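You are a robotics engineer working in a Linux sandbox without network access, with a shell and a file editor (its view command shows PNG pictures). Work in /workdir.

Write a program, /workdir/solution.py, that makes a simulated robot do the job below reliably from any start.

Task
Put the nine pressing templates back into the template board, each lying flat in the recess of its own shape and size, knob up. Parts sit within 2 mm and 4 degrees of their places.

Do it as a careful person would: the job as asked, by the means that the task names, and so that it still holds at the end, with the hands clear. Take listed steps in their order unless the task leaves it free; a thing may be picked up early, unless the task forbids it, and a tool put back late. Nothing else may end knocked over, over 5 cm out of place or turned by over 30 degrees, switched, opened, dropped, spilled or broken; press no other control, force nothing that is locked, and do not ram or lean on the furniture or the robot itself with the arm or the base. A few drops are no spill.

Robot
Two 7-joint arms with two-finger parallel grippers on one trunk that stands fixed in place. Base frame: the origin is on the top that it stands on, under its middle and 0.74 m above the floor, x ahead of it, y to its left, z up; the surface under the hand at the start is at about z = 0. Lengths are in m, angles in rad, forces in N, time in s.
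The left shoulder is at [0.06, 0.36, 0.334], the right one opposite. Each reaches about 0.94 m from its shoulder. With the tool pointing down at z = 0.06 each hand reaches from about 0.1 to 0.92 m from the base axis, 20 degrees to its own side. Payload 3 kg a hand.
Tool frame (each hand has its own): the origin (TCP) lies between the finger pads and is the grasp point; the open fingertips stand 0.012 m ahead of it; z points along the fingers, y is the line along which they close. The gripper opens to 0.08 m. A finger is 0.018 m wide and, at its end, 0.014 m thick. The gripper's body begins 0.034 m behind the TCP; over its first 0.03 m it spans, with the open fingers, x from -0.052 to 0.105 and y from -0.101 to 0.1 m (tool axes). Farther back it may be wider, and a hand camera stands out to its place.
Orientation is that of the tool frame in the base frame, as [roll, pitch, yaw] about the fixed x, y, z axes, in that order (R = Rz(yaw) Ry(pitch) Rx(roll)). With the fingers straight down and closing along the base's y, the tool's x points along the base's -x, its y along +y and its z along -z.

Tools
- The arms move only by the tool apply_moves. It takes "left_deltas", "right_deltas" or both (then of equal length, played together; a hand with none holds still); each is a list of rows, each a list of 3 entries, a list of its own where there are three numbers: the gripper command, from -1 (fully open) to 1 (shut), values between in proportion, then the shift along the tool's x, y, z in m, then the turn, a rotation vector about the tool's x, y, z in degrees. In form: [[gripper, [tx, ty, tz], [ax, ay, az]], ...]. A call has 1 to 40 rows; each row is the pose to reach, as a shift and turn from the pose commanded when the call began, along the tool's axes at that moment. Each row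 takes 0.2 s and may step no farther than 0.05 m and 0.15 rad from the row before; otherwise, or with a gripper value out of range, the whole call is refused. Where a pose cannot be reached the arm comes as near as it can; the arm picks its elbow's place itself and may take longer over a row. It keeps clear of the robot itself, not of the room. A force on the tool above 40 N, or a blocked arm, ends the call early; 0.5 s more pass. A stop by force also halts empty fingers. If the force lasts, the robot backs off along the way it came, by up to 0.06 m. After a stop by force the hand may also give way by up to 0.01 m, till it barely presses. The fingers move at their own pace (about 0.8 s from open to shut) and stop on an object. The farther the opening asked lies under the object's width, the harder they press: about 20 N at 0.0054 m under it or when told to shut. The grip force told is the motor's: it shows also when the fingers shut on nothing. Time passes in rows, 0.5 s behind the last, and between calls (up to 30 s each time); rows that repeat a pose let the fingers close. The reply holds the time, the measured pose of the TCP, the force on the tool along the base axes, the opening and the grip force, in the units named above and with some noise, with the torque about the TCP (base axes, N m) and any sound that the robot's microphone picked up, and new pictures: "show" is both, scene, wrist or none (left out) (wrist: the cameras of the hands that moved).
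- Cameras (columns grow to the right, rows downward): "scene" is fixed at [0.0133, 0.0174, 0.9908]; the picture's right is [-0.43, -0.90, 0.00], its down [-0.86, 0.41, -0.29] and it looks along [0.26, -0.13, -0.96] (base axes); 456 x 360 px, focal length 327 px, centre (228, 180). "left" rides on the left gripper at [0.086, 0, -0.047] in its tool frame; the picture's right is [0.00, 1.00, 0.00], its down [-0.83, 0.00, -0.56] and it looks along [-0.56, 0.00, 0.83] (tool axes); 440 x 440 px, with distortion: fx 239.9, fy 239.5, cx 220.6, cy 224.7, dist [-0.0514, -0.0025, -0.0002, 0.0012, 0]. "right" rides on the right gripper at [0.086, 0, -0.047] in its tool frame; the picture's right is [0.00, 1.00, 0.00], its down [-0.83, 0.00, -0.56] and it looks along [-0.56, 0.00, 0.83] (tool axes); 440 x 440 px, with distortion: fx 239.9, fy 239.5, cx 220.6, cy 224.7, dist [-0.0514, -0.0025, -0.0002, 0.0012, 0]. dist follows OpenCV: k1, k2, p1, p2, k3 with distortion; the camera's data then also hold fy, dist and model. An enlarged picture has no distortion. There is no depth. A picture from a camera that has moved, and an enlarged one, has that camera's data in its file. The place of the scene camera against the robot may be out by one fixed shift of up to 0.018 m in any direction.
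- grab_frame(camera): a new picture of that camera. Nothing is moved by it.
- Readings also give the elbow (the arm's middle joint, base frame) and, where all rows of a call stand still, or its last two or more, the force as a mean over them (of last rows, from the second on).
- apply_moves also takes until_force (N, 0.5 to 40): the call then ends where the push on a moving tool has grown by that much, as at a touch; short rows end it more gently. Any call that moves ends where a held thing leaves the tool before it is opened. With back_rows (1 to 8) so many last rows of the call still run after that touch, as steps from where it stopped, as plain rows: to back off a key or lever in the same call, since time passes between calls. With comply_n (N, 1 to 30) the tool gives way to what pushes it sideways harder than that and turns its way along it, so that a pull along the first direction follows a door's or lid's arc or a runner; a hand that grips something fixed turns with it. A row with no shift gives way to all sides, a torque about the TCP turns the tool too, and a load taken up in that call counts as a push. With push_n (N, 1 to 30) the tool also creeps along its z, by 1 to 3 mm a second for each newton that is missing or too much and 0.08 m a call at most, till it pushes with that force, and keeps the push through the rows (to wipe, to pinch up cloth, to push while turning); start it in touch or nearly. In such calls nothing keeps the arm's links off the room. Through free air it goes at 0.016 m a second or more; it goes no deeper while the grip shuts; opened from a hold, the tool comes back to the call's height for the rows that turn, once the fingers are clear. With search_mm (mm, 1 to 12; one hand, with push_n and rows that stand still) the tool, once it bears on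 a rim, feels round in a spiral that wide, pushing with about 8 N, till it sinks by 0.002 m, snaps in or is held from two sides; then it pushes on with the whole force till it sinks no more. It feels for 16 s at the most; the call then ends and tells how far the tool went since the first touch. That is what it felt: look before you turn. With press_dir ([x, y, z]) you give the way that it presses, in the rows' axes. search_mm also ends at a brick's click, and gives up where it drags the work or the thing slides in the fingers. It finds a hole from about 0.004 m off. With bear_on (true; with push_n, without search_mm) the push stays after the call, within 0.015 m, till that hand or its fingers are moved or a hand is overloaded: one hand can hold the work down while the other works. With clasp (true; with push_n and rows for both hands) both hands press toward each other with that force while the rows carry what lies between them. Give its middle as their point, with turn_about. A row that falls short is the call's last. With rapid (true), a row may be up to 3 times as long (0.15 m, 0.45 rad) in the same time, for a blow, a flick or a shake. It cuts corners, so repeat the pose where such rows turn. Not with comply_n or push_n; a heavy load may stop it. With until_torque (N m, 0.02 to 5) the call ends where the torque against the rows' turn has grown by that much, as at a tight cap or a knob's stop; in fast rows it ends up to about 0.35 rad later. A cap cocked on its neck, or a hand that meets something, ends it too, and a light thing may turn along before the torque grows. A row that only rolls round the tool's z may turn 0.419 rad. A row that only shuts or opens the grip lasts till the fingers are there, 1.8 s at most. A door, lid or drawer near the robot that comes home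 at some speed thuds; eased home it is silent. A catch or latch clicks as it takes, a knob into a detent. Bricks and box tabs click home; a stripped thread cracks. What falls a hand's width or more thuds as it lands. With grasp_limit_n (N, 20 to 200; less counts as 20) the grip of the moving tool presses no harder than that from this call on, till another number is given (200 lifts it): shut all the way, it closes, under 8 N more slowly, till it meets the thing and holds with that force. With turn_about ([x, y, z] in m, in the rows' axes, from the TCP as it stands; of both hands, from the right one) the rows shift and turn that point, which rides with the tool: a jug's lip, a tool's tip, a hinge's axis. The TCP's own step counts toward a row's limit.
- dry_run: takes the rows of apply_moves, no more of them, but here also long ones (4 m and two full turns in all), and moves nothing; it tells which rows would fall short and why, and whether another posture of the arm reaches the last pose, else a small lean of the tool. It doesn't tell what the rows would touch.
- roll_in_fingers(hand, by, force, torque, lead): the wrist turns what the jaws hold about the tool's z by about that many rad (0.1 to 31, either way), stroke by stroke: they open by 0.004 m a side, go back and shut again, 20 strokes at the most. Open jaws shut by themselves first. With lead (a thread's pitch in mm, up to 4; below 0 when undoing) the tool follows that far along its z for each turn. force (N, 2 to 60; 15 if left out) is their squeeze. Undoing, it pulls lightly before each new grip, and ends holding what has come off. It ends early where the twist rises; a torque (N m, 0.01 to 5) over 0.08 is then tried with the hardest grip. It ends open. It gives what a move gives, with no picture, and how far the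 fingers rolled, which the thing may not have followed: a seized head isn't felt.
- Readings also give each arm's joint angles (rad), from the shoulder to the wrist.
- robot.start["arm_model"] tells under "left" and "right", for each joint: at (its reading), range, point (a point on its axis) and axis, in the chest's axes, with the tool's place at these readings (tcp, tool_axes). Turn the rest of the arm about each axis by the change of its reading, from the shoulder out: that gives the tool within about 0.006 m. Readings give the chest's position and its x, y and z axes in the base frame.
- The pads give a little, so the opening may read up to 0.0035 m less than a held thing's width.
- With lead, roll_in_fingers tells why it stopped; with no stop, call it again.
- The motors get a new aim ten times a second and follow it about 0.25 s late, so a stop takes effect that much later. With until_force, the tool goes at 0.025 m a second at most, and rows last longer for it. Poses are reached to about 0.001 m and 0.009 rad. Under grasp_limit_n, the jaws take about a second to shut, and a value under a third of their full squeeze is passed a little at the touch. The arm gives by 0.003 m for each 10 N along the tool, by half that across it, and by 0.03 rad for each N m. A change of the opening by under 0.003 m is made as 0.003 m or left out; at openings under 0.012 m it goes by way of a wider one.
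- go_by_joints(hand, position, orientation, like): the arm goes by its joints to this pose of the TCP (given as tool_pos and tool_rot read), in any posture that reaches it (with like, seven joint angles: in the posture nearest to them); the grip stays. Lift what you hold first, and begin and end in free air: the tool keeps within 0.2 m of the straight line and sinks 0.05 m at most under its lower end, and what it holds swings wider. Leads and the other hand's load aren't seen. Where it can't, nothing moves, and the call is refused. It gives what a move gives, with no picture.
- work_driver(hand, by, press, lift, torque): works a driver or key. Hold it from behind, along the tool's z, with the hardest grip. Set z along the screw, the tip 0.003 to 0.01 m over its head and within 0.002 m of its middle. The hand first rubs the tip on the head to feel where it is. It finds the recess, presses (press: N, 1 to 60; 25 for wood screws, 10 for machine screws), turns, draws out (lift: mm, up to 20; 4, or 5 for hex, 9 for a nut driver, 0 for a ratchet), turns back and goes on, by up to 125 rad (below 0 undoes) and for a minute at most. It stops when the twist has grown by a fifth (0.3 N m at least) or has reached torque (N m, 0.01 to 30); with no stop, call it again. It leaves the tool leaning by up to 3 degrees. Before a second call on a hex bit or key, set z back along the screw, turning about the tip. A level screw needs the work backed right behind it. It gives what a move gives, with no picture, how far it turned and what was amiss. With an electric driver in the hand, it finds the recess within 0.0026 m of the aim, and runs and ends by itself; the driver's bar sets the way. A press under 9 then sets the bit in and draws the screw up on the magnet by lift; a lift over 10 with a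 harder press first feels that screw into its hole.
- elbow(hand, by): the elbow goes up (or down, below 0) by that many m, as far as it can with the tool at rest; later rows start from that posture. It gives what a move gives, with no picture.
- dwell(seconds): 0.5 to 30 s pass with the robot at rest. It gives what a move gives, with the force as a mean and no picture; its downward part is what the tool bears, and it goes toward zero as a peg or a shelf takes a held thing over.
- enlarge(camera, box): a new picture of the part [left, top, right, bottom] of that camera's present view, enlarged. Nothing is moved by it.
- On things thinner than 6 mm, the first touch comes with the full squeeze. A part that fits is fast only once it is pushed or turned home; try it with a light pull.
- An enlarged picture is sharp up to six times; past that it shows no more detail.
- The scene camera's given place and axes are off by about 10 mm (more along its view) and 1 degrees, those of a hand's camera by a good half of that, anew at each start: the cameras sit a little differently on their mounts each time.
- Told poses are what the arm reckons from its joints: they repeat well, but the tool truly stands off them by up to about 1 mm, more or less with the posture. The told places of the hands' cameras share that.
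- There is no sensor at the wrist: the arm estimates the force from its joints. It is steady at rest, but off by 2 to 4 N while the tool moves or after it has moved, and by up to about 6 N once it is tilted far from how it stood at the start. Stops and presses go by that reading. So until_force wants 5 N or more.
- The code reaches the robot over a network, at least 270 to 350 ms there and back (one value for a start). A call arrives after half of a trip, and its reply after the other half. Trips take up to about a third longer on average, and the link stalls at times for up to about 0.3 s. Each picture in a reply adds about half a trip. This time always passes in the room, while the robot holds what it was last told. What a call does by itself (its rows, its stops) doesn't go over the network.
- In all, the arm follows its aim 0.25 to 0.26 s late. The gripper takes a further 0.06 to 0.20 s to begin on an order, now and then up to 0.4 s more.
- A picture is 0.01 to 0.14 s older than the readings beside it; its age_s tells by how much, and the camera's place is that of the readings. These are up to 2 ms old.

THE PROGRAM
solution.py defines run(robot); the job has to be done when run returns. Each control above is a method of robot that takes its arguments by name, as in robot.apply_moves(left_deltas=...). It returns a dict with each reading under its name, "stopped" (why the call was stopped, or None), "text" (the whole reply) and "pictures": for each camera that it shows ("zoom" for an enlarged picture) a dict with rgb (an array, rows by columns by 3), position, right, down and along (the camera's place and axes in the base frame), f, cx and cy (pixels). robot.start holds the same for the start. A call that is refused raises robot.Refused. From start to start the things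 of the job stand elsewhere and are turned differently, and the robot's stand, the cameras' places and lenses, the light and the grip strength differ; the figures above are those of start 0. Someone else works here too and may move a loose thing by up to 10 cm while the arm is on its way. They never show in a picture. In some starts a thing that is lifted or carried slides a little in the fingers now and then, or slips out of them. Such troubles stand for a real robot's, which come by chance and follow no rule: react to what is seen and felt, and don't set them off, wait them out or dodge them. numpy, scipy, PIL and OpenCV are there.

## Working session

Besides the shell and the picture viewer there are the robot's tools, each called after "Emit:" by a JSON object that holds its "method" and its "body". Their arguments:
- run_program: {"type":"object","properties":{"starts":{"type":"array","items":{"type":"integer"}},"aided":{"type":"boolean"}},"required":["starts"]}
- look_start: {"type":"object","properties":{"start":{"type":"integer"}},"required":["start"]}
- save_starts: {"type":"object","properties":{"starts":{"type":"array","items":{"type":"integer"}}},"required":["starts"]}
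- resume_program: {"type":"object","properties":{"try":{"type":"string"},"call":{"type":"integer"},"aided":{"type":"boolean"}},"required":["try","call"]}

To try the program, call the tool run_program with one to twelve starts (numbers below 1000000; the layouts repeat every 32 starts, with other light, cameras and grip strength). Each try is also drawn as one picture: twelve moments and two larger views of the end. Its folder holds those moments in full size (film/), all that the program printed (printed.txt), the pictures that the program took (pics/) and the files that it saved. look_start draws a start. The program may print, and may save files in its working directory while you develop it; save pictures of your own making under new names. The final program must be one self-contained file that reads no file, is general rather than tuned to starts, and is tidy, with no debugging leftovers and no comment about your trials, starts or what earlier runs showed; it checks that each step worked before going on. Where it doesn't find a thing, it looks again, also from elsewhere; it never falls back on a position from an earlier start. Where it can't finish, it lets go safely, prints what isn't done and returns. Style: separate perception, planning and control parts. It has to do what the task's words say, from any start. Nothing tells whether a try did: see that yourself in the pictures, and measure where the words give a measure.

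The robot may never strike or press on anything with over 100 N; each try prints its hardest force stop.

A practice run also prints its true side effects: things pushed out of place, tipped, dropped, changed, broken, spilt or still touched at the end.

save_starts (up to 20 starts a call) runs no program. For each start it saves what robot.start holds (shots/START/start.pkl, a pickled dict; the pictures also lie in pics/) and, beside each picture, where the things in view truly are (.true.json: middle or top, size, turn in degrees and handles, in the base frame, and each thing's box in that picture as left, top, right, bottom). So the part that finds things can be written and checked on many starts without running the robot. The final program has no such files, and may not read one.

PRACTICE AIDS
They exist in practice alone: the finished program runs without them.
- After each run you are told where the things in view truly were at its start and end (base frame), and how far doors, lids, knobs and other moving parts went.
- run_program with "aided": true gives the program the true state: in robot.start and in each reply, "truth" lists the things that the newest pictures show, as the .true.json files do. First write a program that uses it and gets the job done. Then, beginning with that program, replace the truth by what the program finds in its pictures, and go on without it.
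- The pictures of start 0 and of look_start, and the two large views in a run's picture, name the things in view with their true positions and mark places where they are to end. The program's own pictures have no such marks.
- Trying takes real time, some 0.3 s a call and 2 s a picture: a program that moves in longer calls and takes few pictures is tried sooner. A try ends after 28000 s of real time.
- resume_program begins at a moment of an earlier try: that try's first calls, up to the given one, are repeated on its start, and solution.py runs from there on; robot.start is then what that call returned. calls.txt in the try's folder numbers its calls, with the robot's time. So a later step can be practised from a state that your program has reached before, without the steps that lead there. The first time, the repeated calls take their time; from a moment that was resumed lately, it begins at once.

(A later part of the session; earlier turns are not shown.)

```bash
cd /workdir; awk '/## placket: in its/{f=1} /## cuff: in its/{f=0} f' runs/027_start268/notes.txt | cut -c1-215; grep -E 'plan |lower' runs/027_start268/notes.txt | tail -14 | cut -c1-200
```

```text
[544s c296 p55] ## placket: in its recess
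[544s c296 p55] plan cuff 7.9 right flip 1 lean 0.25 spot None (2.5s)
[561s c303 p56] refit_template cuff sup 1.00 n122 [ 425.9 -704.7    1.1] y-85.8 t0.0 TRUE [ 426. -705.   12.] y-86.0 t0 (0.0s)
[571s c310 p57] fit_grip cuff sup 1.00 n70 change [-0.5 -0.6  0.3] [0.2 0.  0.1] w0.0146 (0.0s)
[571s c310 p57] plan_route right refused 0 stops None from [-1.97  1.24  1.39  2.24 -1.54  1.45 -0.54] to [-0.23  0.22  0.5   2.69  2.75 -0.53 -3.17] (4.8s)
[571s c310 p57] ## cuff: no route was found
[571s c310 p57] plan_route right refused 0 stops None from [-1.97  1.24  1.39  2.24 -1.54  1.45 -0.54] to [-0.08  0.2   0.33  2.68  2.81 -0.52 -3.25] (4.8s)
[571s c310 p57] ## cuff: no route was found
[571s c310 p57] plan_route right refused 0 stops None from [-1.97  1.24  1.39  2.24 -1.54  1.45 -0.54] to [-0.23  0.22  0.5   2.69  2.75 -0.53 -3.17] (4.5s)
[571s c310 p57] ## cuff: no route was found
[598s c316 p57] REFUSED go_by_joints it found no way there; nothing moved
[598s c316 p57] plan_route right refused 1 stops 2 from [-0.59 -0.43  0.24  2.52  1.78  0.33 -2.44] to [-0.23  0.22  0.5   2.69  2.75 -0.53 -3.17] (0.1s)
[598s c317 p57] REFUSED go_by_joints it found no way there; nothing moved
[598s c317 p57] plan_route right refused 2 stops 2 from [-0.59 -0.43  0.24  2.52  1.78  0.33 -2.44] to [-0.23  0.22  0.5   2.69  2.75 -0.53 -3.17] (0.1s)
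[598s c318 p57] REFUSED go_by_joints it found no way there; nothing moved
[598s c318 p57] plan_route right refused 3 stops 3 from [-0.59 -0.43  0.24  2.52  1.78  0.33 -2.44] to [-0.23  0.22  0.5   2.69  2.75 -0.53 -3.17] (0.2s)
[600s c320 p57] REFUSED go_by_joints it found no way there; nothing moved
[600s c320 p57] plan_route right refused 4 stops 2 from [-0.37 -0.48  0.06  2.5   1.5   0.25 -2.2 ] to [-0.23  0.22  0.5   2.69  2.75 -0.53 -3.17] (0.1s)
[600s c321 p57] REFUSED go_by_joints it found no way there; nothing moved
[600s c321 p57] plan_route right refused 5 stops 4 from [-0.37 -0.48  0.06  2.5   1.5   0.25 -2.2 ] to [-0.23  0.22  0.5   2.69  2.75 -0.53 -3.17] (0.5s)
[603s c323 p57] REFUSED go_by_joints it found no way there; nothing moved
[603s c323 p57] plan_route right refused 6 stops 3 from [-0.55 -0.49  0.09  2.64  1.23  0.23 -2.08] to [-0.23  0.22  0.5   2.69  2.75 -0.53 -3.17] (0.9s)
[606s c325 p57] REFUSED go_by_joints it found no way there; nothing moved
[606s c325 p57] ## cuff: no route was found
[606s c326 p57] REFUSED go_by_joints it found no way there; nothing moved
[606s c326 p57] plan_route right refused 1 stops 3 from [-0.65 -0.52  0.28  2.51  1.19  0.32 -1.81] to [-0.23  0.22  0.5   2.69  2.75 -0.53 -3.17] (0.1s)
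[608s c328 p57] REFUSED go_by_joints it found no way there; nothing moved
[608s c328 p57] plan_route right refused 2 stops 2 from [-0.8  -0.79  0.48  2.46  1.2   0.26 -1.46] to [-0.23  0.22  0.5   2.69  2.75 -0.53 -3.17] (0.1s)
[608s c329 p57] REFUSED go_by_joints it found no way there; nothing moved
[608s c329 p57] plan_route right refused 3 stops 3 from [-0.8  -0.79  0.48  2.46  1.2   0.26 -1.46] to [-0.23  0.22  0.5   2.69  2.75 -0.53 -3.17] (0.6s)
[611s c331 p57] REFUSED go_by_joints it found no way there; nothing moved
[611s c331 p57] plan_route right refused 4 stops 4 from [-0.87 -0.47  0.59  2.61  1.44  0.2  -1.57] to [-0.23  0.22  0.5   2.69  2.75 -0.53 -3.17] (0.8s)
[616s c334 p57] REFUSED go_by_joints it found no way there; nothing moved
[616s c334 p57] plan_route right refused 5 stops 2 from [-0.52 -0.47  0.28  2.52  1.85  0.07 -2.1 ] to [-0.23  0.22  0.5   2.69  2.75 -0.53 -3.17] (0.1s)
[616s c335 p57] REFUSED go_by_joints it found no way there; nothing moved
[616s c335 p57] plan_route right refused 6 stops 2 from [-0.52 -0.47  0.28  2.52  1.85  0.07 -2.1 ] to [-0.23  0.22  0.5   2.69  2.75 -0.53 -3.17] (0.1s)
[620s c337 p57] REFUSED go_by_joints it found no way there; nothing moved
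[620s c337 p57] ## cuff: no route was found
[620s c338 p57] REFUSED go_by_joints it found no way there; nothing moved
[620s c338 p57] plan_route right refused 1 stops 2 from [ 0.12 -0.31 -0.24  2.53  2.29 -0.23 -2.58] to [-0.23  0.22  0.5   2.69  2.75 -0.53 -3.17] (0.0s)
[626s c342 p58] fit_grip cuff sup 1.00 n68 change [-0.   0.7 -0.4] [ 0.3 -0.  -0.2] w0.0146 (0.0s)
[626s c342 p58] sight_board [ 314.9 -454.3   19.5] y-91.6 t0.0 sup 0.87 n225 (0.0s)
[632s c346 p58] lower height 0.0 off [0.3 0.5 0. ] [0.1 0.1 0.3] F[-1.6, -1.1, 2.5] q[-0.04  0.4   0.36  2.73  2.44 -0.35 -2.81] (7.4s)
[638s c350 p59] sight_board [ 314.2 -454.8   19.5] y-91.8 t0.1 sup 0.83 n131 (0.0s)
[638s c350 p59] is_seated cuff True sup 0.82 n100 [ 0.4  0.7 -0. ] [ 0.  -0.   0.5] tilt 2.0 TRUE [ 244. -365.   26.] y-91.0 t0 (0.0s)
[343s c182 p39] plan red collar 4.3 right flip 1 lean 0.00 spot None (3.3s)
[385s c206 p42] lower height 0.5 off [0.3 0.6 0.5] [ 0.  -0.3  0.1] F[-0.2, -1.1, -0.1] q[ 0.29  0.35 -0.56  2.71 -2.18 -0.23 -2.21] (13.6s)
[390s c210 p43] plan medium pocket 4.2 left flip 0 lean 0.00 spot [ 374.9 -244.5    0. ] y-70.0 t0.0 (6.1s)
[446s c238 p47] lower height 0.8 off [0.8 0.3 0.8] [ 0.  0. -0.] F[0.2, 0.3, 5.7] q[ 0.91  0.86  0.2   1.62 -0.25  0.68 -2.78] (7.4s)
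[450s c240 p47] plan medium pocket 0.9 right flip 0 lean 0.00 spot None (1.4s)
[492s c265 p50] lower height 0.4 off [-0.3  0.1  0.4] [-0.1  0.  -0.2] F[0.4, -1.6, 0.1] q[-0.24  0.23 -0.02  2.85  0.1   0.06 -0.49] (13.9s)
[497s c269 p51] plan placket 5.4 right flip 1 lean 0.25 spot None (4.3s)
[539s c292 p54] lower height 0.0 off [-0.  0.  0.] [-0.2  0.   0.1] F[1.3, -2.9, 0.0] q[-0.59  0.4  -0.28  2.72 -2.37 -0.35 -3.35] (12.9s)
[544s c296 p55] plan cuff 7.9 right flip 1 lean 0.25 spot None (2.5s)
[632s c346 p58] lower height 0.0 off [0.3 0.5 0. ] [0.1 0.1 0.3] F[-1.6, -1.1, 2.5] q[-0.04  0.4   0.36  2.73  2.44 -0.35 -2.81] (7.4s)
[638s c350 p59] plan flap 10.2 right flip 0 lean 1.00 spot [ 144.9 -724.5    0. ] y120.0 t0.0 (2.9s)
[674s c367 p60] lower height 0.8 off [-0.5 -0.5  0.8] [ 0.2  0.  -0.2] F[2.4, 0.8, 2.2] q[-0.55  0.67 -0.48  2.25 -0.34  1.13 -0.43] (6.7s)
[679s c369 p60] plan flap 2.3 right flip 0 lean 0.25 spot None (1.9s)
[707s c387 p63] lower height 0.4 off [-0.4 -0.   0.4] [-0.  -0.1 -0.3] F[0.0, -0.2, 0.7] q[-0.62  0.12 -0.19  2.97 -0.44  0.28 -0.17] (7.3s)
```

```bash
cd /workdir && ls && wc -l parts/* && cat parts/60_job.py
```

```text
dev
parts
parts_017
parts_018
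parts_020
parts_021
parts_023
pics
runs
shots
solution.py
start0
view
   221 parts/10_head.py
   534 parts/20_perception.py
   113 parts/25_fallen.py
   179 parts/30_survey.py
   699 parts/40_planning.py
   164 parts/50_control.py
   650 parts/60_job.py
  2560 total


# ---------------------------------------------------------------------------
# The job
# ---------------------------------------------------------------------------

WORK_DEPTH = 0.32         # the arms go no farther than this behind the middle of the board
SURVEY_HEIGHT = 0.44
STEREO_BASE = 0.05
SPOT_RADIUS = 0.05
REFUSALS = 7
ATTEMPTS = 10
ROUNDS = 3


@dataclass
class Load:
    """A template in a hand."""
    hand: str
    template: Template
    grip: np.ndarray          # its pose in the tool frame
    refuge: np.ndarray        # where it can be laid down if need be
    spot: np.ndarray = None   # where on the table it is to go, if not into its recess
    misses: int = 0


class Job:
    def __init__(self, robot):
        self.arms = Arms(robot)
        self.cameras = Cameras(self.arms)
        self.room = Room()
        self.loose = {}           # template -> its pose, for those that lie about and are found
        self.seated = set()
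        self.load = None
        self.parked = set()
        self.trails = {hand: [] for hand in HANDS}   # the postures that led from a parking place
        self.stations = []        # points of the table that the survey looks down on
        self.table_grid, self.bare = None, None

    # -- the whole --

    def run(self):
        self.clear_view()
        self.survey()
        for _ in range(ROUNDS):
            for template in self.order():
                self.put_back(template)
            self.check_board()
            if len(self.seated) == len(TEMPLATES):
                break

    def order(self):
        """Those lying on the board first, then each hand's share, the easy ones first."""
        def rank(template):
            if template not in self.loose:
                return 4, 0.0
            transfer = self.plan(template, [])
            if self.loose[template][2, 3] > PLATE_THICKNESS:
                return 0, transfer.cost
            return (3 if transfer.hand is None else 1 + HANDS.index(transfer.hand)), transfer.cost

        return sorted((other for other in TEMPLATES if other not in self.seated), key=rank)

    def put_back(self, template):
        """Bring a template into its recess, going on from wherever a setback leaves it."""
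        for _ in range(ATTEMPTS):
            try:
                if self.load is None:
                    self.fetch(template)
                if self.load is not None and self.load.spot is not None:
                    self.set_down()
                elif self.load is not None:
                    self.insert()
            except Setback as setback:
                print(f"{template.name}: {setback}")
                self.recover()
                if isinstance(setback, Impasse):
                    break
            if template in self.seated:
                print(f"{template.name}: in its recess")
                break
        self.free_hand()

    def recover(self):
        """Notice a lost load, and get the hands off the table."""
        if self.load is not None and not self.arms.holds(self.load.hand):
            print(f"{self.load.template.name}: it has left the fingers")
            self.load = None
        for hand in set(HANDS) - self.parked:
            if self.load is None:
                self.arms.open(hand)
            rise = BOARD_HEIGHT + GRASP_HEIGHT + HOVER - self.arms.tool(hand)[2, 3]
            if rise > 0.025:
                self.withdraw(hand, min(rise, HOVER))

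    def free_hand(self):
        """Lay down what is held: at its refuge, else on any free spot."""
        for _ in range(ATTEMPTS):
            load = self.load
            if load is None:
                return
            try:
                load.spot = load.refuge
                self.set_down()
            except Setback as setback:
                print(f"while laying the {load.template.name} down: {setback}")
                self.recover()
                load.refuge = self.find_refuge(load)

    def finish(self):
        """Let go, take the hands away and tell what is left."""
        for step in [self.recover, self.free_hand] + [partial(self.park, hand) for hand in HANDS]:
            try:
                step()
            except Setback as setback:
                print(f"while clearing the hands: {setback}")
        left = [template.name for template in TEMPLATES if template not in self.seated]
        print("Not done: " + ", ".join(left) if left else "All templates are in their recesses.")

    # -- getting about --

    def seat(self, template):
        return self.room.board @ template.seat

    def is_at_seat(self, template, pose):
        """Whether a template with this pose may be lying in its recess."""
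        return is_near(pose, self.seat(template), 0.011, 0.2)

    def update_room(self, without=None):
        self.room.joints = {hand: self.arms.joints(hand) for hand in HANDS}
        poses = [pose for template, pose in self.loose.items() if template is not without]
        poses += [self.seat(template) for template in self.seated]
        knobs = [moved(pose, (0.0, 0.0, KNOB_TOP - KNOB_RADIUS)) for pose in poses]
        for template, pose in self.loose.items():
            if template is not without and tilt_of(pose) > 0.2:
                knobs += list(moved(pose, at_height(0.8 * template.outline, 0.0)))
        self.room.knobs = np.reshape(knobs, (-1, 3))

    def travel(self, hand, stance):
        """Bring an arm into a stance, the other one being out of the way."""
        if stance.joints is None:
            raise Setback("there is no room for the hand")
        self.park(other_hand(hand))
        self.parked.discard(hand)
        self.follow_route(hand, stance.joints)

    def follow_route(self, hand, goal):
        """Bring an arm into a posture, by another route where the robot refuses a move."""
        load = NO_SPHERES if self.load is None else load_spheres(self.load.template, self.load.grip)
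        refused = []
        while len(refused) < REFUSALS:
            self.update_room()
            route = plan_route(self.room, hand, goal, load, refused)
            if route is None:
                break
            try:
                for joints in route:
                    before = self.arms.joints(hand)
                    self.arms.swing(hand, joints)
                    self.trails[hand].append(before)
                return
            except Balk:
                refused.append((before, joints))
            except Bump:
                self.room.wariness += 0.03
                self.room.balked.append((hand, goal))
                self.arms.swing(hand, before)
                raise
        self.room.balked.append((hand, goal))
        self.leave_dead_end(hand, load)
        raise Balk("no route was found")

    def leave_dead_end(self, hand, load):
        """Go back the way that an arm came until a route to where that way began is open."""
        trail = self.trails[hand]
        while trail and plan_route(self.room, hand, trail[0], load, []) is None:
            self.arms.swing(hand, trail[-1])
            trail.pop()
            self.update_room()

    def park(self, hand):
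        for attempts_left in (2, 1, 0):
            if hand in self.parked:
                return
            self.update_room()
            stance = parking_stance(self.room, hand)
            if stance.joints is None:
                raise Setback("there is no room to park")
            try:
                self.follow_route(hand, stance.joints)
                self.parked.add(hand)
                self.trails[hand].clear()
            except Balk:
                if not attempts_left:
                    raise
            finally:
                self.room.resting[hand] = self.arms.joints(hand)

    def clear_view(self):
        """Draw both hands back and above whatever may stand on the table, then park them."""
        spheres = [arm_spheres(hand, self.arms.joints(hand)) for hand in HANDS]
        self.room.limit = max((centres[:, 0] + radii).max() for centres, radii in spheres)
        for hand in HANDS:
            tool = self.arms.tool(hand)
            back = np.clip(tool[0, 3] - 0.42, 0.0, 0.08)
            rise = max(UNSEEN_HEIGHT + 0.1 - tool[2, 3], 0.0)
            self.arms.move(hand, make_pose(None, (-back, 0.0, rise)) @ tool, pace=0.03)
        self.room.resting = {hand: self.arms.joints(hand) for hand in HANDS}
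        for hand in reversed(HANDS):
            self.park(hand)

    def withdraw(self, hand, height=HOVER):
        """Draw a hand back along its fingers; a load first goes straight up, out of any recess."""
        tool = self.arms.tool(hand)
        lift = RECESS_DEPTH + 0.002 if self.load is not None and tool[2, 3] > 0.03 else 0.0
        lifted = raised(tool, lift)
        self.arms.move(hand, lifted, drawn_back(lifted, height - lift), pace=0.012)

    def go_and_look(self, target, offset, hands=None, rolls=GRASP_YAWS[::2]):
        """Point a hand's camera at a target. Returns the hand, or None if none got there."""
        hands = hands or list(self.cameras.mounts)
        for _ in range(2):
            self.update_room()
            stances = {hand: viewing_stance(self.room, hand, target, np.array(offset), rolls)
                       for hand in hands}
            hand = min(hands, key=lambda hand: stances[hand].cost + 2.0 * (hand in self.parked))
            try:
                self.travel(hand, stances[hand])
                return hand
            except Setback as setback:
                print(f"on the way to a viewpoint: {setback}")
        return None

    # -- the survey --

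    def survey(self):
        """Find the board, map the things around it, and find the templates."""
        hand = HANDS[0]
        board = self.first_sight_of_board(hand)
        self.room.limit = board[0, 3] + WORK_DEPTH
        self.stations = [np.r_[board[:2, 3] + (x, y), 0.0] for x, ys in
                         ((0.06, (0.28, 0.0, -0.28)), (-0.14, (-0.28, 0.0, 0.28))) for y in ys]
        groups = [self.stereo_views(hand) for station in self.stations
                  if self.go_and_look(station, (0.0, 0.0, SURVEY_HEIGHT), [hand])]
        self.room.board = board
        self.calibrate(hand, [view for group in groups for view in group[::2]])
        groups = [[self.cameras.adjusted(hand, view) for view in group] for group in groups]
        stereo = [(view, stereo_heights(view, partners)) for view, *partners in groups]
        self.room.set_heights(*map_heights(stereo, self.room.board, self.is_known))

        views = [group[0] for group in groups]
        self.calibrate(hand, views + self.views_round_board(hand))
        views = [self.cameras.adjusted(hand, view) for view in views]
        self.table_grid = Grid.around(self.room.board[:2, 3] - (0.05, 0.0), (0.4, 0.55), 0.0025)
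        for template in TEMPLATES:
            fit = self.search(template, views, self.table_grid)
            if fit is not None:
                self.loose[template] = fit.pose
        self.room.set_heights(*map_heights(stereo, self.room.board, self.is_known))
        for pose in self.loose.values():
            self.room.clear_round(pose[:3, 3])
        samples = [pose[:2, 3] + circle(0.05, 8) for pose in self.loose.values()]
        samples.append(moved(self.room.board, at_height(1.15 * BOARD_OUTLINE, 0.0))[:, :2])
        self.bare = map_bare_table(views, self.table_grid, np.concatenate(samples))

    def first_sight_of_board(self, hand):
        grid = Grid.around((0.4, 0.0), (0.5, 0.9), 0.004)
        fit = search_board(BoardModel(), self.cameras.scene(), grid)
        for y in (-0.2, -0.5, 0.1, 0.4):
            if fit is None and self.go_and_look(np.array([0.38, y, 0.0]), (0, 0, 0.5), [hand]):
                fit = search_board(BoardModel(), self.cameras.shoot(hand), grid)
        if fit is None:
            raise Impasse("the board wasn't found")
        return levelled(fit.pose, BOARD_HEIGHT)

    def stereo_views(self, hand):
        """Three pictures, from here and from two places close by."""
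        start, views = self.arms.tool(hand), [self.cameras.shoot(hand)]
        outward = np.r_[start[:2, 3] - SHOULDERS[hand][:2], 0.0]
        reach = np.linalg.norm(outward)
        outward *= math.copysign(STEREO_BASE, 0.45 - reach) / reach
        for turn in (-0.7, 0.7):
            self.arms.move(hand, make_pose(None, rot_z(turn) @ outward) @ start, pace=0.03)
            views.append(self.cameras.shoot(hand))
        return views

    def is_known(self, points):
        """Which points belong to the robot, the board or a template."""
        def within(centre, radius):
            return np.linalg.norm(points[:, :2] - centre[:2], axis=1) < radius

        known = over_board(self.room.board, points, 0.012) & (points[:, 2] < 0.05)
        for pose in self.loose.values():
            known |= within(pose[:, 3], 0.025) & (points[:, 2] < 0.05)
        for shoulder in SHOULDERS.values():
            known |= within(shoulder, 0.16) & (points[:, 2] > 0.12)
        return known | (stand_gaps(points) < 0.03)

    def views_round_board(self, hand):
        """Close pictures of the board, with the camera placed and rolled in different ways."""
        views, middle = [], self.room.board[:3, 3]
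        facing = math.atan2(*(middle - SHOULDERS[hand])[1::-1])
        for offset, roll in (((-0.03, 0.1, 0.23), -1.0), ((-0.14, 0.0, 0.2), 0.0),
                             ((-0.03, -0.1, 0.23), 1.0)):
            if self.go_and_look(middle, offset, [hand], facing + roll + np.array([0.0, -0.3, 0.3])):
                views.append(self.cameras.shoot(hand))
        return views

    def calibrate(self, hand, views):
        """Work out from pictures of the board how a hand's camera sits, and where the board is."""
        model, sightings = self.board_model(), []
        grid = Grid.around(self.room.board[:2, 3], 0.33, 0.004)
        for view in nearest_views(views, self.room.board[:3, 3], 6):
            fit = search_board(model, self.cameras.adjusted(hand, view), grid)
            if fit is not None:
                sightings.append((view, fit_pose(model, [view], fit.pose, FREE, CLOSE_SEARCH)))
        if len(sightings) < 2:
            raise Setback(f"the {hand} hand's camera doesn't see enough of the board")
        self.cameras.mounts[hand], self.room.board = calibrate_mount(sightings)

    # -- looking --

    def board_model(self, extra=()):
        return BoardModel(self.seated, list(self.loose.items()) + list(extra))

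    def note_loose(self, template, pose):
        self.loose[template] = pose
        self.room.clear_round(pose[:3, 3])

    def search(self, template, views, grid):
        """The best fit of a template lying flat on the table or on the board, if there is one."""
< truncated lines 354-376 >
...s clear before."""
        plain = self.without_felt(template, view)
        patches = likely_patches(colour_patches(template, plain, target, CONTRASTS[0]), plain)
        patches.sort(key=lambda patch: math.dist(patch.place, target) - self.was_clear(patch.place)
                     - 150 * min(patch.area, 0.0012))
        places = [place for _, place, _ in patches if math.dist(place, target) < 0.35
                  and self.room.may_hold(place) and (anywhere or self.was_clear(place))]
        fit = self.search(template, [view], Grid.around(target, 0.32, 0.002))
        return places if fit is None else [fit.pose[:3, 3]] + places

    def examine(self, template, place):
        """Look closely at a place, from all sides unless the template plainly lies flat there.
        Returns the template's fit, or None."""
        views, plain = [], []
        for offset in at_height(np.r_[[(0.0, 0.0)], circle(-0.1, 3)], 0.18):
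            hand = self.go_and_look(place, offset)
            if hand is None:
                continue
            views.append(self.cameras.shoot(hand, place, 0.08))
            plain.append(self.without_felt(template, views[-1]))
            if len(views) == 1:
                flat = self.search_closely(template, views, place, 0.09)
                if flat is not None and flat.support > 0.92:
                    return flat
                if flat is None and all(plate_mask(template, plain[0], place, contrast) is None
                                        for contrast in CONTRASTS):
                    return None
        fallen = fit_fallen(template, plain, place)
        if fallen is not None and tilt_of(fallen.pose) > TOPPLED and fallen.support > 0.75:
            return fallen
        flat = self.search_closely(template, views, place, 0.09) if views else None
        return flat if flat and (not fallen or flat.support > fallen.support - 0.05) else fallen

    def find(self, template):
        """Look for a template below the hand that was used last, then all over the table."""
        busy = min(HANDS, key=lambda hand: hand in self.parked)
        here = self.arms.tool(busy)[:3, 3] * (1, 1, 0)
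        stations = sorted(self.stations, key=lambda station: np.linalg.norm(station - here))
        sights, examined = [(here, (0.0, 0.0, 0.3), False)], []
        for offset, anywhere in (((0.0, 0.0, 0.36), False), ((-0.1, 0.1, 0.3), True)):
            sights += [(station, offset, anywhere) for station in stations]
        for target, offset, anywhere in sights:
            hand = self.go_and_look(target, offset)
            if hand is None:
                continue
            fresh = (place for place in
                     self.clues(template, self.cameras.shoot(hand), target, anywhere)
                     if all(math.dist(place, other) > 0.03 for other in examined))
            for place in itertools.islice(fresh, 2):
                examined.append(place)
                fit = self.examine(template, place)
                if fit is not None:
                    self.note_loose(template, fit.pose)
                    return
        raise Impasse("it wasn't found")

    def sight_board(self, view, extra):
        """The board's pose as a close picture shows it; None if it shows too little of it."""
        fit = fit_pose(self.board_model(extra), [view], self.room.board, NUDGED, WIDE_SEARCH[1:])
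        if fit.support < 0.5 or fit.count < 30:
            return None
        self.room.board = levelled(fit.pose, self.room.board[2, 3])
        return fit.pose

    def search_moved_board(self, view):
        """The board's pose in a wide picture, wherever near its old place it is; else None."""
        grid = Grid.around(self.room.board[:2, 3], 0.33, 0.003)
        fit = search_board(self.board_model(), view, grid)
        if fit is not None and math.dist(fit.pose[:2, 3], self.room.board[:2, 3]) > 0.003:
            self.room.board = levelled(fit.pose, self.room.board[2, 3])
        return fit and fit.pose

    def sight_template(self, hand, template):
        """Look closely at a template, and note whether it is seated or where it lies."""
        expected = self.loose.pop(template)
        at_seat = self.is_at_seat(template, expected)
        view = self.cameras.shoot(hand, expected[:3, 3], 0.085 if at_seat else 0.065)
        if at_seat:
            board = self.sight_board(view, [(template, expected)])
            if is_seated(template, view, self.room.board if board is None else board):
                self.seated.add(template)
                return
        fit = refit_template(template, [view], expected, self.room.board)
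        if fit is None or fit.support < 0.86:
            found = self.search_closely(template, [self.cameras.shoot(hand)], expected[:3, 3], 0.18)
            fit = best_fit((fit, found))
        if fit is None:
            raise Setback("it isn't seen where it was")
        self.note_loose(template, fit.pose)

    def sight_load(self, view):
        """Measure how the held template sits in the fingers."""
        load = self.load
        if not self.arms.holds(load.hand):
            raise Setback("the fingers are empty")
        fit = fit_grip(load.template, view, load.grip)
        if fit.support > 0.5:
            load.grip = inverse(view.tool) @ fit.pose

    def inspect(self, template):
        """Go and look closely at a template, from a second side unless it is seated."""
        for side in (-1, 1):
            if template in self.loose:
                hand = self.go_and_look(self.loose[template][:3, 3], (-0.06, 0.06 * side, 0.14))
                if hand:
                    self.sight_template(hand, template)

    def check_board(self):
        """Look at the whole board from two sides, and closely at any template that is in doubt."""
        middle, views = self.room.board[:3, 3], []
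        for side in (-1, 1):
            hand = self.go_and_look(middle, (-0.05, 0.09 * side, 0.24))
            if hand:
                view = self.cameras.shoot(hand, middle, 0.2)
                seen = self.search_moved_board(view)
                if seen is not None:
                    view.pose = self.room.board @ inverse(seen) @ view.pose
                    views.append(view)
        for template in TEMPLATES:
            if template in self.seated and not fit_seated(template, views, self.room.board):
                self.seated.discard(template)
                self.loose[template] = self.seat(template)
                try:
                    self.inspect(template)
                except Setback as setback:
                    print(f"{template.name}: {setback}")

    # -- handling --

    def free_spots(self, count=6):
        """Bare places on the table, well apart, where a template can be laid and taken again."""
        space = ndimage.distance_transform_edt(self.bare) * self.table_grid.cell
        points = at_height(self.table_grid.points()[::4, ::4][space[::4, ::4] > SPOT_RADIUS], 0.0)
        for pose in self.loose.values():
            points = points[np.linalg.norm(points - pose[:3, 3], axis=1) > 0.1]
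        points = points[(self.room.distance_to_work(points + (0, 0, 0.06)) > 0.059)
                        & (self.room.distance_to_things(points) > SPOT_RADIUS)]
        reach = np.linalg.norm(points[:, :2] - SHOULDERS[HANDS[0]][:2], axis=1)
        above = points + (0.0, 0.0, 0.07)
        elbowroom = np.minimum(self.room.distance_to_things(above), stand_gaps(above) - 0.1)
        costs = (np.abs(reach - 0.42) - 2 * np.minimum(elbowroom, 0.13)
                 + 0.3 * np.linalg.norm(points - self.room.board[:3, 3], axis=1))
        spots = []
        for point in points[np.argsort(costs)]:
            if len(spots) < count and all(math.dist(point, spot) > 0.08 for spot in spots):
                spots.append(point)
        return [make_pose(None, spot) for spot in spots]

    def mark_bare(self, template, pose):
        """Note that the table is free where a template lay."""
        outline = moved(pose, at_height(template.outline, 0.0))
        corners = np.round(self.table_grid.index(outline)[:, ::-1]).astype(np.int32)
        footprint = cv2.fillConvexPoly(np.zeros(self.bare.shape, np.uint8), corners, 1)
        self.bare |= cv2.dilate(footprint, disc(5)) > 0

    def find_refuge(self, load):
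        self.update_room()
        pose = plan_release(self.room, load.hand, load.template, load.grip, self.free_spots())
        return load.refuge if pose is None else pose

    def plan(self, template, spots):
        self.update_room(without=template)
        pose, transfer = self.loose[template], Transfer(np.inf)
        if tilt_of(pose) < TOPPLED:
            transfer = plan_transfer(self.room, pose, self.seat(template), spots)
        if transfer.hand is None and spots:
            transfer = plan_rescue(self.room, template, pose, spots)
        return transfer

    def fetch(self, template):
        """Go to a template and make sure of where it lies; unless it is seated, pick it up."""
        lost = template not in self.loose or tilt_of(self.loose[template]) > STEEP
        if lost:
            self.loose.pop(template, None)
            self.find(template)
        transfer = self.plan(template, self.free_spots())
        hand, expected = transfer.hand, self.loose[template]
        if hand is None:
            if tilt_of(expected) < STEEP:
                self.inspect(template)
            if template in self.seated:
                return
            unchanged = is_near(self.loose[template], expected, 0.003, 0.05)
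            raise (Impasse if unchanged else Setback)("no way to take it was found")
        if hand not in self.cameras.mounts:
            self.calibrate(hand, self.views_round_board(hand))
            self.update_room(without=template)

        stance = stance_above(self.room, hand, expected @ transfer.grasp.tool, transfer.flipped)
        self.arms.open(hand, transfer.grasp.opening)
        self.travel(hand, stance)
        if not lost or self.is_at_seat(template, expected):
            self.sight_template(hand, template)
        if template not in self.seated:
            if not is_near(self.loose[template], expected, 0.012, 0.15):
                raise Setback("it doesn't lie where it was seen before")
            self.pick_up(template, transfer, stance)

    def descend(self, hand, stance, near, target, pace, tolerance):
        """Go exactly to a pose near a target, then on until the target is reached or touched."""
        if not self.arms.can_reach(hand, [near, target]):
            self.room.balked.append((hand, stance.joints))
            raise Balk("the hand can't go down from here")
        self.arms.move_exactly(hand, near, tolerance)
        self.arms.move(hand, target, pace=pace, until_force=TOUCH_FORCE)

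    def pick_up(self, template, transfer, stance):
        hand, grasp, pose = transfer.hand, transfer.grasp, self.loose[template]
        target = pose @ grasp.tool
        self.descend(hand, stance, drawn_back(target, 0.02), target, pace=0.004, tolerance=0.001)
        if not is_near(self.arms.tool(hand), target, 0.003, 0.03):
            self.room.balked.append((hand, stance.joints))
            raise Setback("the hand didn't get down to it")
        grip = replace(grasp, tool=inverse(pose) @ self.arms.tool(hand)).grip()
        self.arms.shut(hand)
        if not self.arms.holds(hand) or abs(self.arms.opening(hand) - grasp.width) > 0.005:
            raise Setback("the fingers didn't close on it")

        del self.loose[template]
        self.load = Load(hand, template, grip, self.arms.tool(hand) @ grip, transfer.spot)
        self.withdraw(hand)
        if pose[2, 3] < PLATE_THICKNESS and tilt_of(pose) < LEVEL:
            self.mark_bare(template, pose)
        else:
            self.load.refuge = self.find_refuge(self.load)
        if not self.arms.holds(hand):
            raise Setback("the fingers are empty")
        if transfer.spot is None:
            self.sight_load(self.cameras.shoot(hand, self.held_pose()[:3, 3], 0.06))

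    def held_pose(self):
        return self.arms.tool(self.load.hand) @ self.load.grip

    def carry_above(self, pose):
        """Bring the load to HOVER above a pose. Returns the stance taken."""
        load = self.load
        self.update_room()
        stance = stance_above(self.room, load.hand, pose @ inverse(load.grip),
                              is_flipped(self.arms.joints(load.hand)))
        if stance.joints is None:
            load.spot = load.refuge
        self.travel(load.hand, stance)
        return stance

    def lower(self, stance, pose, above, tolerance):
        """Lower the load onto a pose, the last part straight down. Returns how high it stays."""
        hand, target = self.load.hand, pose @ inverse(self.load.grip)
        self.descend(hand, stance, raised(target, above), raised(target, -0.0015), pace=0.0015,
                     tolerance=tolerance)
        if not self.arms.holds(hand):
            raise Setback("the fingers are empty")
        return self.arms.tool(hand)[2, 3] - target[2, 3]

    def release(self):
        """Open the fingers, note where the load lies, and draw the hand back."""
        hand = self.load.hand
        self.loose[self.load.template], self.load = self.held_pose(), None
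        self.arms.open(hand)
        self.withdraw(hand)

    def set_down(self):
        """Lay the load on its spot."""
        template, spot = self.load.template, self.load.spot
        self.lower(self.carry_above(spot), spot, 0.015, tolerance=0.002)
        self.release()
        if tilt_of(spot) < STEEP:
            self.loose[template] = levelled(spot, 0.0)

    def insert(self):
        """Carry the load to its recess, line both up in one picture, lower it and look again."""
        load, hand, template = self.load, self.load.hand, self.load.template
        stance = self.carry_above(self.seat(template))
        view = self.cameras.shoot(hand, raised(self.held_pose(), -HOVER / 2)[:3, 3], 0.085)
        self.sight_load(view)
        board = self.sight_board(view, [(template, self.held_pose())])
        if board is None:
            self.search_moved_board(self.cameras.shoot(hand))
            raise Setback("the board isn't seen where it was")
        height = self.lower(stance, board @ template.seat, RECESS_DEPTH + 0.004, tolerance=0.0004)
        if height > 0.7 * RECESS_DEPTH:
            load.misses += 1
            on_the_rim = height < 1.8 * RECESS_DEPTH
            if load.misses < 2 or not on_the_rim:
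                load.spot = None if load.misses < 2 else load.refuge
                raise Setback(f"it stayed {1000 * height:.1f} mm above its seat")
        self.release()
        self.sight_template(hand, template)


def run(robot):
    job = Job(robot)
    try:
        job.run()
    except Setback as setback:
        print(f"Stopped early: {setback}")
    finally:
        job.finish()
```

```bash
cd /workdir && sed -n 348,380p parts/60_job.py; cat runs/027_start215/notes.txt | tail -80; cat runs/027_start215/printed.txt | tail -50
```

```text
    def without_felt(self, template, view):
        return without_felt(template, view, self.room.board, set(TEMPLATES) - self.seated)

    def clues(self, template, view, target, anywhere):
        """Places near a target where a wide picture may show a template, the likeliest first.
        Unless `anywhere`, a patch of its colour counts only where the table was clear before."""
        plain = self.without_felt(template, view)
        patches = likely_patches(colour_patches(template, plain, target, CONTRASTS[0]), plain)
        patches.sort(key=lambda patch: math.dist(patch.place, target) - self.was_clear(patch.place)
                     - 150 * min(patch.area, 0.0012))
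        places = [place for _, place, _ in patches if math.dist(place, target) < 0.35
                  and self.room.may_hold(place) and (anywhere or self.was_clear(place))]
        fit = self.search(template, [view], Grid.around(target, 0.32, 0.002))
        return places if fit is None else [fit.pose[:3, 3]] + places

    def examine(self, template, place):
        """Look closely at a place, from all sides unless the template plainly lies flat there.
        Returns the template's fit, or None."""
        views, plain = [], []
        for offset in at_height(np.r_[[(0.0, 0.0)], circle(-0.1, 3)], 0.18):
            hand = self.go_and_look(place, offset)
            if hand is None:
                continue
            views.append(self.cameras.shoot(hand, place, 0.08))
            plain.append(self.without_felt(template, views[-1]))
            if len(views) == 1:
                flat = self.search_closely(template, views, place, 0.09)
                if flat is not None and flat.support > 0.92:
                    return flat
                if flat is None and all(plate_mask(template, plain[0], place, contrast) is None
                                        for contrast in CONTRASTS):
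                    return None
[533s c294 p64] fit_grip placket sup 0.69 n33 change [ 0.2 -0.5  0.1] [-0.1  0.1  0. ] w0.0146 (0.1s)
[533s c294 p64] sight_board [ 391.2 -243.8   18.9] y-89.5 t0.1 sup 0.76 n198 (0.0s)
[542s c300 p64] lower height 0.5 off [ 0.2 -0.4  0.5] [-0.3 -0.1  0. ] F[0.9, -0.3, 3.7] q[ 0.93  0.78  0.25  1.75 -0.3   0.64 -2.83] (12.7s)
[548s c304 p65] sight_board [ 391.3 -244.    18.7] y-89.5 t0.1 sup 0.87 n169 (0.0s)
[548s c304 p65] is_seated placket True sup 1.00 n102 [ 0.2 -0.3  0.2] [ 0.   0.1 -0.2] tilt 0.6 TRUE [ 317. -245.   26.] y-89.0 t0 (0.0s)
[548s c304 p65] ## placket: in its recess
[548s c304 p65] plan green collar 1.4 left flip 0 lean 0.00 spot None (1.6s)
[555s c307 p66] refit_template green collar sup 1.00 n108 [ 229.7 -183.8    0.5] y83.8 t0.0 TRUE [ 231. -185.   12.] y84.0 t0 (0.1s)
[565s c314 p67] fit_grip green collar sup 0.82 n63 change [ 0.8 -0.7  0.5] [ 0.2 -0.1  0.1] w0.0146 (0.1s)
[574s c318 p68] fit_grip green collar sup 0.92 n71 change [-0.7 -0.2 -0.2] [0.1 0.  2.1] w0.0146 (0.1s)
[574s c318 p68] sight_board [ 391.5 -243.4   19.1] y-89.6 t0.0 sup 0.91 n321 (0.0s)
[582s c323 p68] lower height 0.5 off [0.9 0.  0.5] [-0.1 -0.2 -0.2] F[0.2, 0.0, 4.4] q[ 1.03  1.12  0.15  1.08 -0.17  0.95  1.68] (11.2s)
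[587s c327 p69] sight_board [ 391.4 -243.6   19.1] y-89.6 t0.0 sup 0.96 n238 (0.0s)
[587s c327 p69] is_seated green collar True sup 0.96 n104 [0.1 0.3 0.2] [ 0.  -0.   0.1] tilt 0.3 TRUE [ 392. -330.   26.] y-89.0 t0 (0.0s)
[587s c327 p69] ## green collar: in its recess
[587s c327 p69] plan flap 1.7 left flip 0 lean 0.00 spot None (1.6s)
[598s c331 p70] refit_template flap sup 1.00 n105 [171.7  38.4   0.3] y149.0 t0.0 TRUE [172.  39.  12.] y149.0 t0 (0.1s)
[608s c338 p71] fit_grip flap sup 1.00 n54 change [-0.2 -0.4  0.1] [0.1 0.1 0.3] w0.0146 (0.0s)
[617s c343 p72] fit_grip flap sup 0.97 n69 change [-1.2 -1.9 -7.5] [-4.5  2.6  2.8] w0.0146 (0.1s)
[617s c343 p72] sight_board [ 391.7 -243.3   19.2] y-89.6 t0.0 sup 0.94 n223 (0.0s)
[626s c349 p72] lower height -0.5 off [ 0.2 -0.  -0.5] [0.  0.1 0. ] F[-0.6, -1.5, 3.5] q[ 1.01  0.97  0.28  1.39 -0.41  0.77  0.35] (11.5s)
[631s c353 p73] sight_board [ 391.6 -243.2   19. ] y-89.5 t0.0 sup 0.94 n144 (0.1s)
[631s c353 p73] is_seated flap True sup 1.00 n104 [0.2 0.4 0.2] [-0.  -0.  -0.6] tilt 0.3 TRUE [ 318. -332.   26.] y-90.0 t0 (0.1s)
[631s c353 p73] ## flap: in its recess
[631s c353 p73] plan medium pocket 3.0 left flip 0 lean 0.20 spot None (0.8s)
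[641s c358 p74] refit_template medium pocket sup 0.99 n101 [  73.1 -176.4   -0.1] y-150.4 t0.0 TRUE [  74. -176.   12.] y-150.0 t0 (0.1s)
[652s c365 p75] fit_grip medium pocket sup 0.91 n59 change [ 0.3 -0.1  0.4] [-0.1 -0.1  0.2] w0.0146 (0.2s)
[660s c369 p76] fit_grip medium pocket sup 0.94 n61 change [-0.2 -0.1 -0.4] [-0.1  0.   0.1] w0.0146 (0.2s)
[660s c369 p76] sight_board [ 390.9 -243.4   19.1] y-89.4 t0.1 sup 0.91 n264 (0.0s)
[670s c375 p76] lower height -0.8 off [ 0.7 -0.3 -0.8] [ 0.2 -0.   0.1] F[1.2, -1.0, 0.5] q[ 0.88  0.89  0.12  1.56 -0.35  0.54  0.71] (11.6s)
[675s c379 p77] sight_board [ 391.4 -242.7   19. ] y-89.7 t0.2 sup 0.91 n155 (0.0s)
[675s c379 p77] is_seated medium pocket True sup 1.00 n103 [ 0.5 -0.8  0.6] [ 0.1 -0.   0.2] tilt 0.2 TRUE [ 465. -243.   26.] y-89.0 t0 (0.0s)
[675s c379 p77] ## medium pocket: in its recess
[675s c379 p77] plan small pocket 6.2 left flip 0 lean 0.20 spot [421.6 -33.6   0. ] y60.0 t0.0 (3.5s)
[685s c383 p78] refit_template small pocket sup 0.98 n80 [ 221.3 -350.4    0.3] y-20.6 t0.0 TRUE [ 222. -351.   12.] y-20.0 t0 (0.1s)
[705s c393 p78] lower height 0.5 off [-0.1 -0.   0.5] [ 0.1 -0.3 -0.1] F[-0.7, -1.8, 6.3] q[ 0.58  0.56  0.19  2.34 -0.15  0.08 -0.33] (8.3s)
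[710s c395 p78] plan small pocket 0.2 right flip 0 lean 0.00 spot None (0.4s)
[719s c400 p79] refit_template small pocket sup 0.98 n84 [421.1 -32.8   0.9] y60.8 t0.0 TRUE [422. -34.  12.] y61.0 t0 (0.1s)
[729s c407 p80] fit_grip small pocket sup 0.95 n38 change [ 0.2 -0.1 -0.2] [-0.1 -0.1  0.2] w0.0143 (0.1s)
[736s c410 p81] fit_grip small pocket sup 0.93 n37 change [-0.4 -0.   0.1] [-0.1  0.  -0.1] w0.0143 (0.2s)
[736s c410 p81] sight_board [ 392.  -243.    19.4] y-89.1 t0.1 sup 0.83 n186 (0.0s)
[745s c416 p81] lower height -0.4 off [ 0.3  0.6 -0.4] [0.2 0.  0.3] F[-0.4, -0.8, 4.4] q[ 0.33  0.39  0.1   2.52 -0.17  0.24  0.92] (12.4s)
[751s c420 p82] sight_board [ 392.3 -243.1   19.6] y-89.0 t0.1 sup 0.96 n137 (0.0s)
[751s c420 p82] is_seated small pocket True sup 0.98 n84 [0.1 0.  0.5] [ 0.1 -0.   0.2] tilt 0.3 TRUE [ 465. -155.   26.] y-89.0 t0 (0.0s)
[751s c420 p82] ## small pocket: in its recess
[756s c423 p83] search_moved_board [ 390.8 -243.2   19.5] y-89.1 t0.1 (0.5s)
[761s c426 p84] search_moved_board [ 391.9 -243.5   19.6] y-89.3 t0.1 (0.4s)
[761s c426 p84] fit_seated small pocket sup 0.99 n164 [-0.1  0.5  0.1] [-0.1 -0.   0.2] TRUE [ 465. -155.   26.] y-89.0 t0 (0.0s)
[761s c426 p84] fit_seated medium pocket None TRUE [ 465. -243.   26.] y-89.0 t0 (0.0s)
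[766s c429 p85] sight_board [ 391.6 -242.6   19.1] y-89.2 t0.1 sup 0.88 n132 (0.0s)
[766s c429 p85] is_seated medium pocket True sup 1.00 n117 [ 0.3 -0.6  0.5] [0.1 0.  0.3] tilt 0.4 TRUE [ 465. -243.   26.] y-89.0 t0 (0.0s)
[766s c429 p85] fit_seated large pocket sup 0.99 n258 [ 0.2  1.6 -0.3] [-0.2  0.1  0.1] TRUE [ 467. -330.   26.] y-89.0 t0 (0.0s)
[766s c429 p85] fit_seated red collar sup 0.68 n145 [-0.4  1.2  0.4] [-0.  -0.1 -0.2] TRUE [ 389. -156.   26.] y-89.0 t0 (0.0s)
[766s c429 p85] fit_seated round pocket sup 0.64 n162 [0.9 1.3 0.2] [-0.   0.  -0.2] TRUE [ 392. -244.   26.] y-89.0 t0 (0.0s)
[766s c429 p85] fit_seated green collar sup 0.67 n164 [ 1.   1.7 -0.2] [-0.   0.   0.3] TRUE [ 392. -330.   26.] y-89.0 t0 (0.0s)
[766s c429 p85] fit_seated placket sup 0.92 n205 [ 0.8  0.4 -0.5] [ 0.  -0.   0.1] TRUE [ 317. -245.   26.] y-89.0 t0 (0.0s)
[766s c429 p85] fit_seated flap sup 0.83 n185 [ 0.6  0.9 -0.5] [ 0.   0.  -0.1] TRUE [ 318. -332.   26.] y-90.0 t0 (0.0s)
[771s c432 p86] search cuff [ 319.4 -158.    22.2] y-89.5 t0.8 0.78 (2.2s)
[771s c432 p86] clues cuff [[0.319, -0.158, 0.022], [0.574, -0.516, 0.019], [0.13, -0.312, 0.019], [0.466, 0.084, 0.019]] TRUE [ 316. -157.   26.] y-90.0 t0 (2.3s)
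[777s c435 p87] search cuff [ 316.7 -157.7   18.2] y-89.3 t0.1 0.82 (1.4s)
[777s c435 p87] refit_template cuff sup 0.93 n121 [ 316.6 -156.3   17.3] y-89.8 t9.9 TRUE [ 316. -157.   26.] y-90.0 t0 (0.1s)
[777s c435 p87] examine cuff at [ 0.32 -0.16  0.02] -> [ 316.6 -156.3   17.3] y-89.8 t9.9 TRUE [ 316. -157.   26.] y-90.0 t0 (7.7s)
[777s c435 p87] plan cuff 0.9 right flip 0 lean 0.00 spot None (1.2s)
[784s c438 p88] sight_board [ 391.5 -242.8   19.1] y-89.1 t0.1 sup 0.93 n138 (0.0s)
[784s c438 p88] is_seated cuff True sup 0.91 n118 [0.1 0.1 0. ] [ 0.  -0.1 -0.5] tilt 2.1 TRUE [ 316. -157.   26.] y-90.0 t0 (0.1s)
[784s c438 p88] ## cuff: in its recess
[788s c441 p89] search_moved_board [ 391.2 -243.3   19.6] y-89.1 t0.1 (0.5s)
[792s c444 p90] search_moved_board [ 392.  -243.5   19.8] y-89.2 t0.1 (0.4s)
[792s c444 p90] fit_seated small pocket sup 0.97 n176 [-0.   0.6  0. ] [-0.1 -0.   0.1] TRUE [ 465. -155.   26.] y-89.0 t0 (0.0s)
[792s c444 p90] fit_seated medium pocket None TRUE [ 465. -243.   26.] y-89.0 t0 (0.0s)
[797s c447 p91] sight_board [ 391.8 -242.7   19. ] y-89.1 t0.1 sup 0.89 n132 (0.0s)
[797s c447 p91] is_seated medium pocket True sup 1.00 n117 [ 0.3 -0.6  0.5] [0.1 0.  0.2] tilt 0.3 TRUE [ 465. -243.   26.] y-89.0 t0 (0.0s)
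[797s c447 p91] fit_seated large pocket sup 0.99 n261 [ 0.1  0.6 -0.3] [-0.2  0.1  0. ] TRUE [ 467. -330.   26.] y-89.0 t0 (0.0s)
[797s c447 p91] fit_seated red collar sup 0.69 n147 [-0.9  0.6  0.4] [-0.  -0.1 -0.3] TRUE [ 389. -156.   26.] y-89.0 t0 (0.0s)
[797s c447 p91] fit_seated round pocket sup 0.63 n160 [0.5 0.5 0.2] [-0.   0.  -0.1] TRUE [ 392. -244.   26.] y-89.0 t0 (0.0s)
[797s c447 p91] fit_seated green collar sup 0.65 n159 [ 0.7  0.6 -0. ] [-0.   0.1  0.2] TRUE [ 392. -330.   26.] y-89.0 t0 (0.0s)
[797s c447 p91] fit_seated cuff sup 0.74 n192 [1.1 0.4 0.3] [-0.   0.1  0.2] TRUE [ 316. -157.   26.] y-90.0 t0 (0.0s)
[797s c447 p91] fit_seated placket sup 1.00 n222 [ 0.3 -0.5 -0.5] [ 0. -0.  0.] TRUE [ 317. -245.   26.] y-89.0 t0 (0.0s)
[797s c447 p91] fit_seated flap sup 0.87 n194 [ 0.1 -0.  -0.4] [ 0.   0.  -0.2] TRUE [ 318. -332.   26.] y-90.0 t0 (0.0s)
[801s c448 p91] ## All templates are in their recesses.
round pocket: in its recess
red collar: in its recess
cuff: it doesn't lie where it was seen before
cuff: the fingers didn't close on it
cuff: it doesn't lie where it was seen before
cuff: it stayed 4.5 mm above its seat
cuff: it stayed 8.4 mm above its seat
cuff: it doesn't lie where it was seen before
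cuff: it doesn't lie where it was seen before
cuff: the fingers are empty
cuff: it has left the fingers
large pocket: in its recess
placket: in its recess
green collar: in its recess
flap: in its recess
medium pocket: in its recess
small pocket: in its recess
cuff: in its recess
All templates are in their recesses.
```

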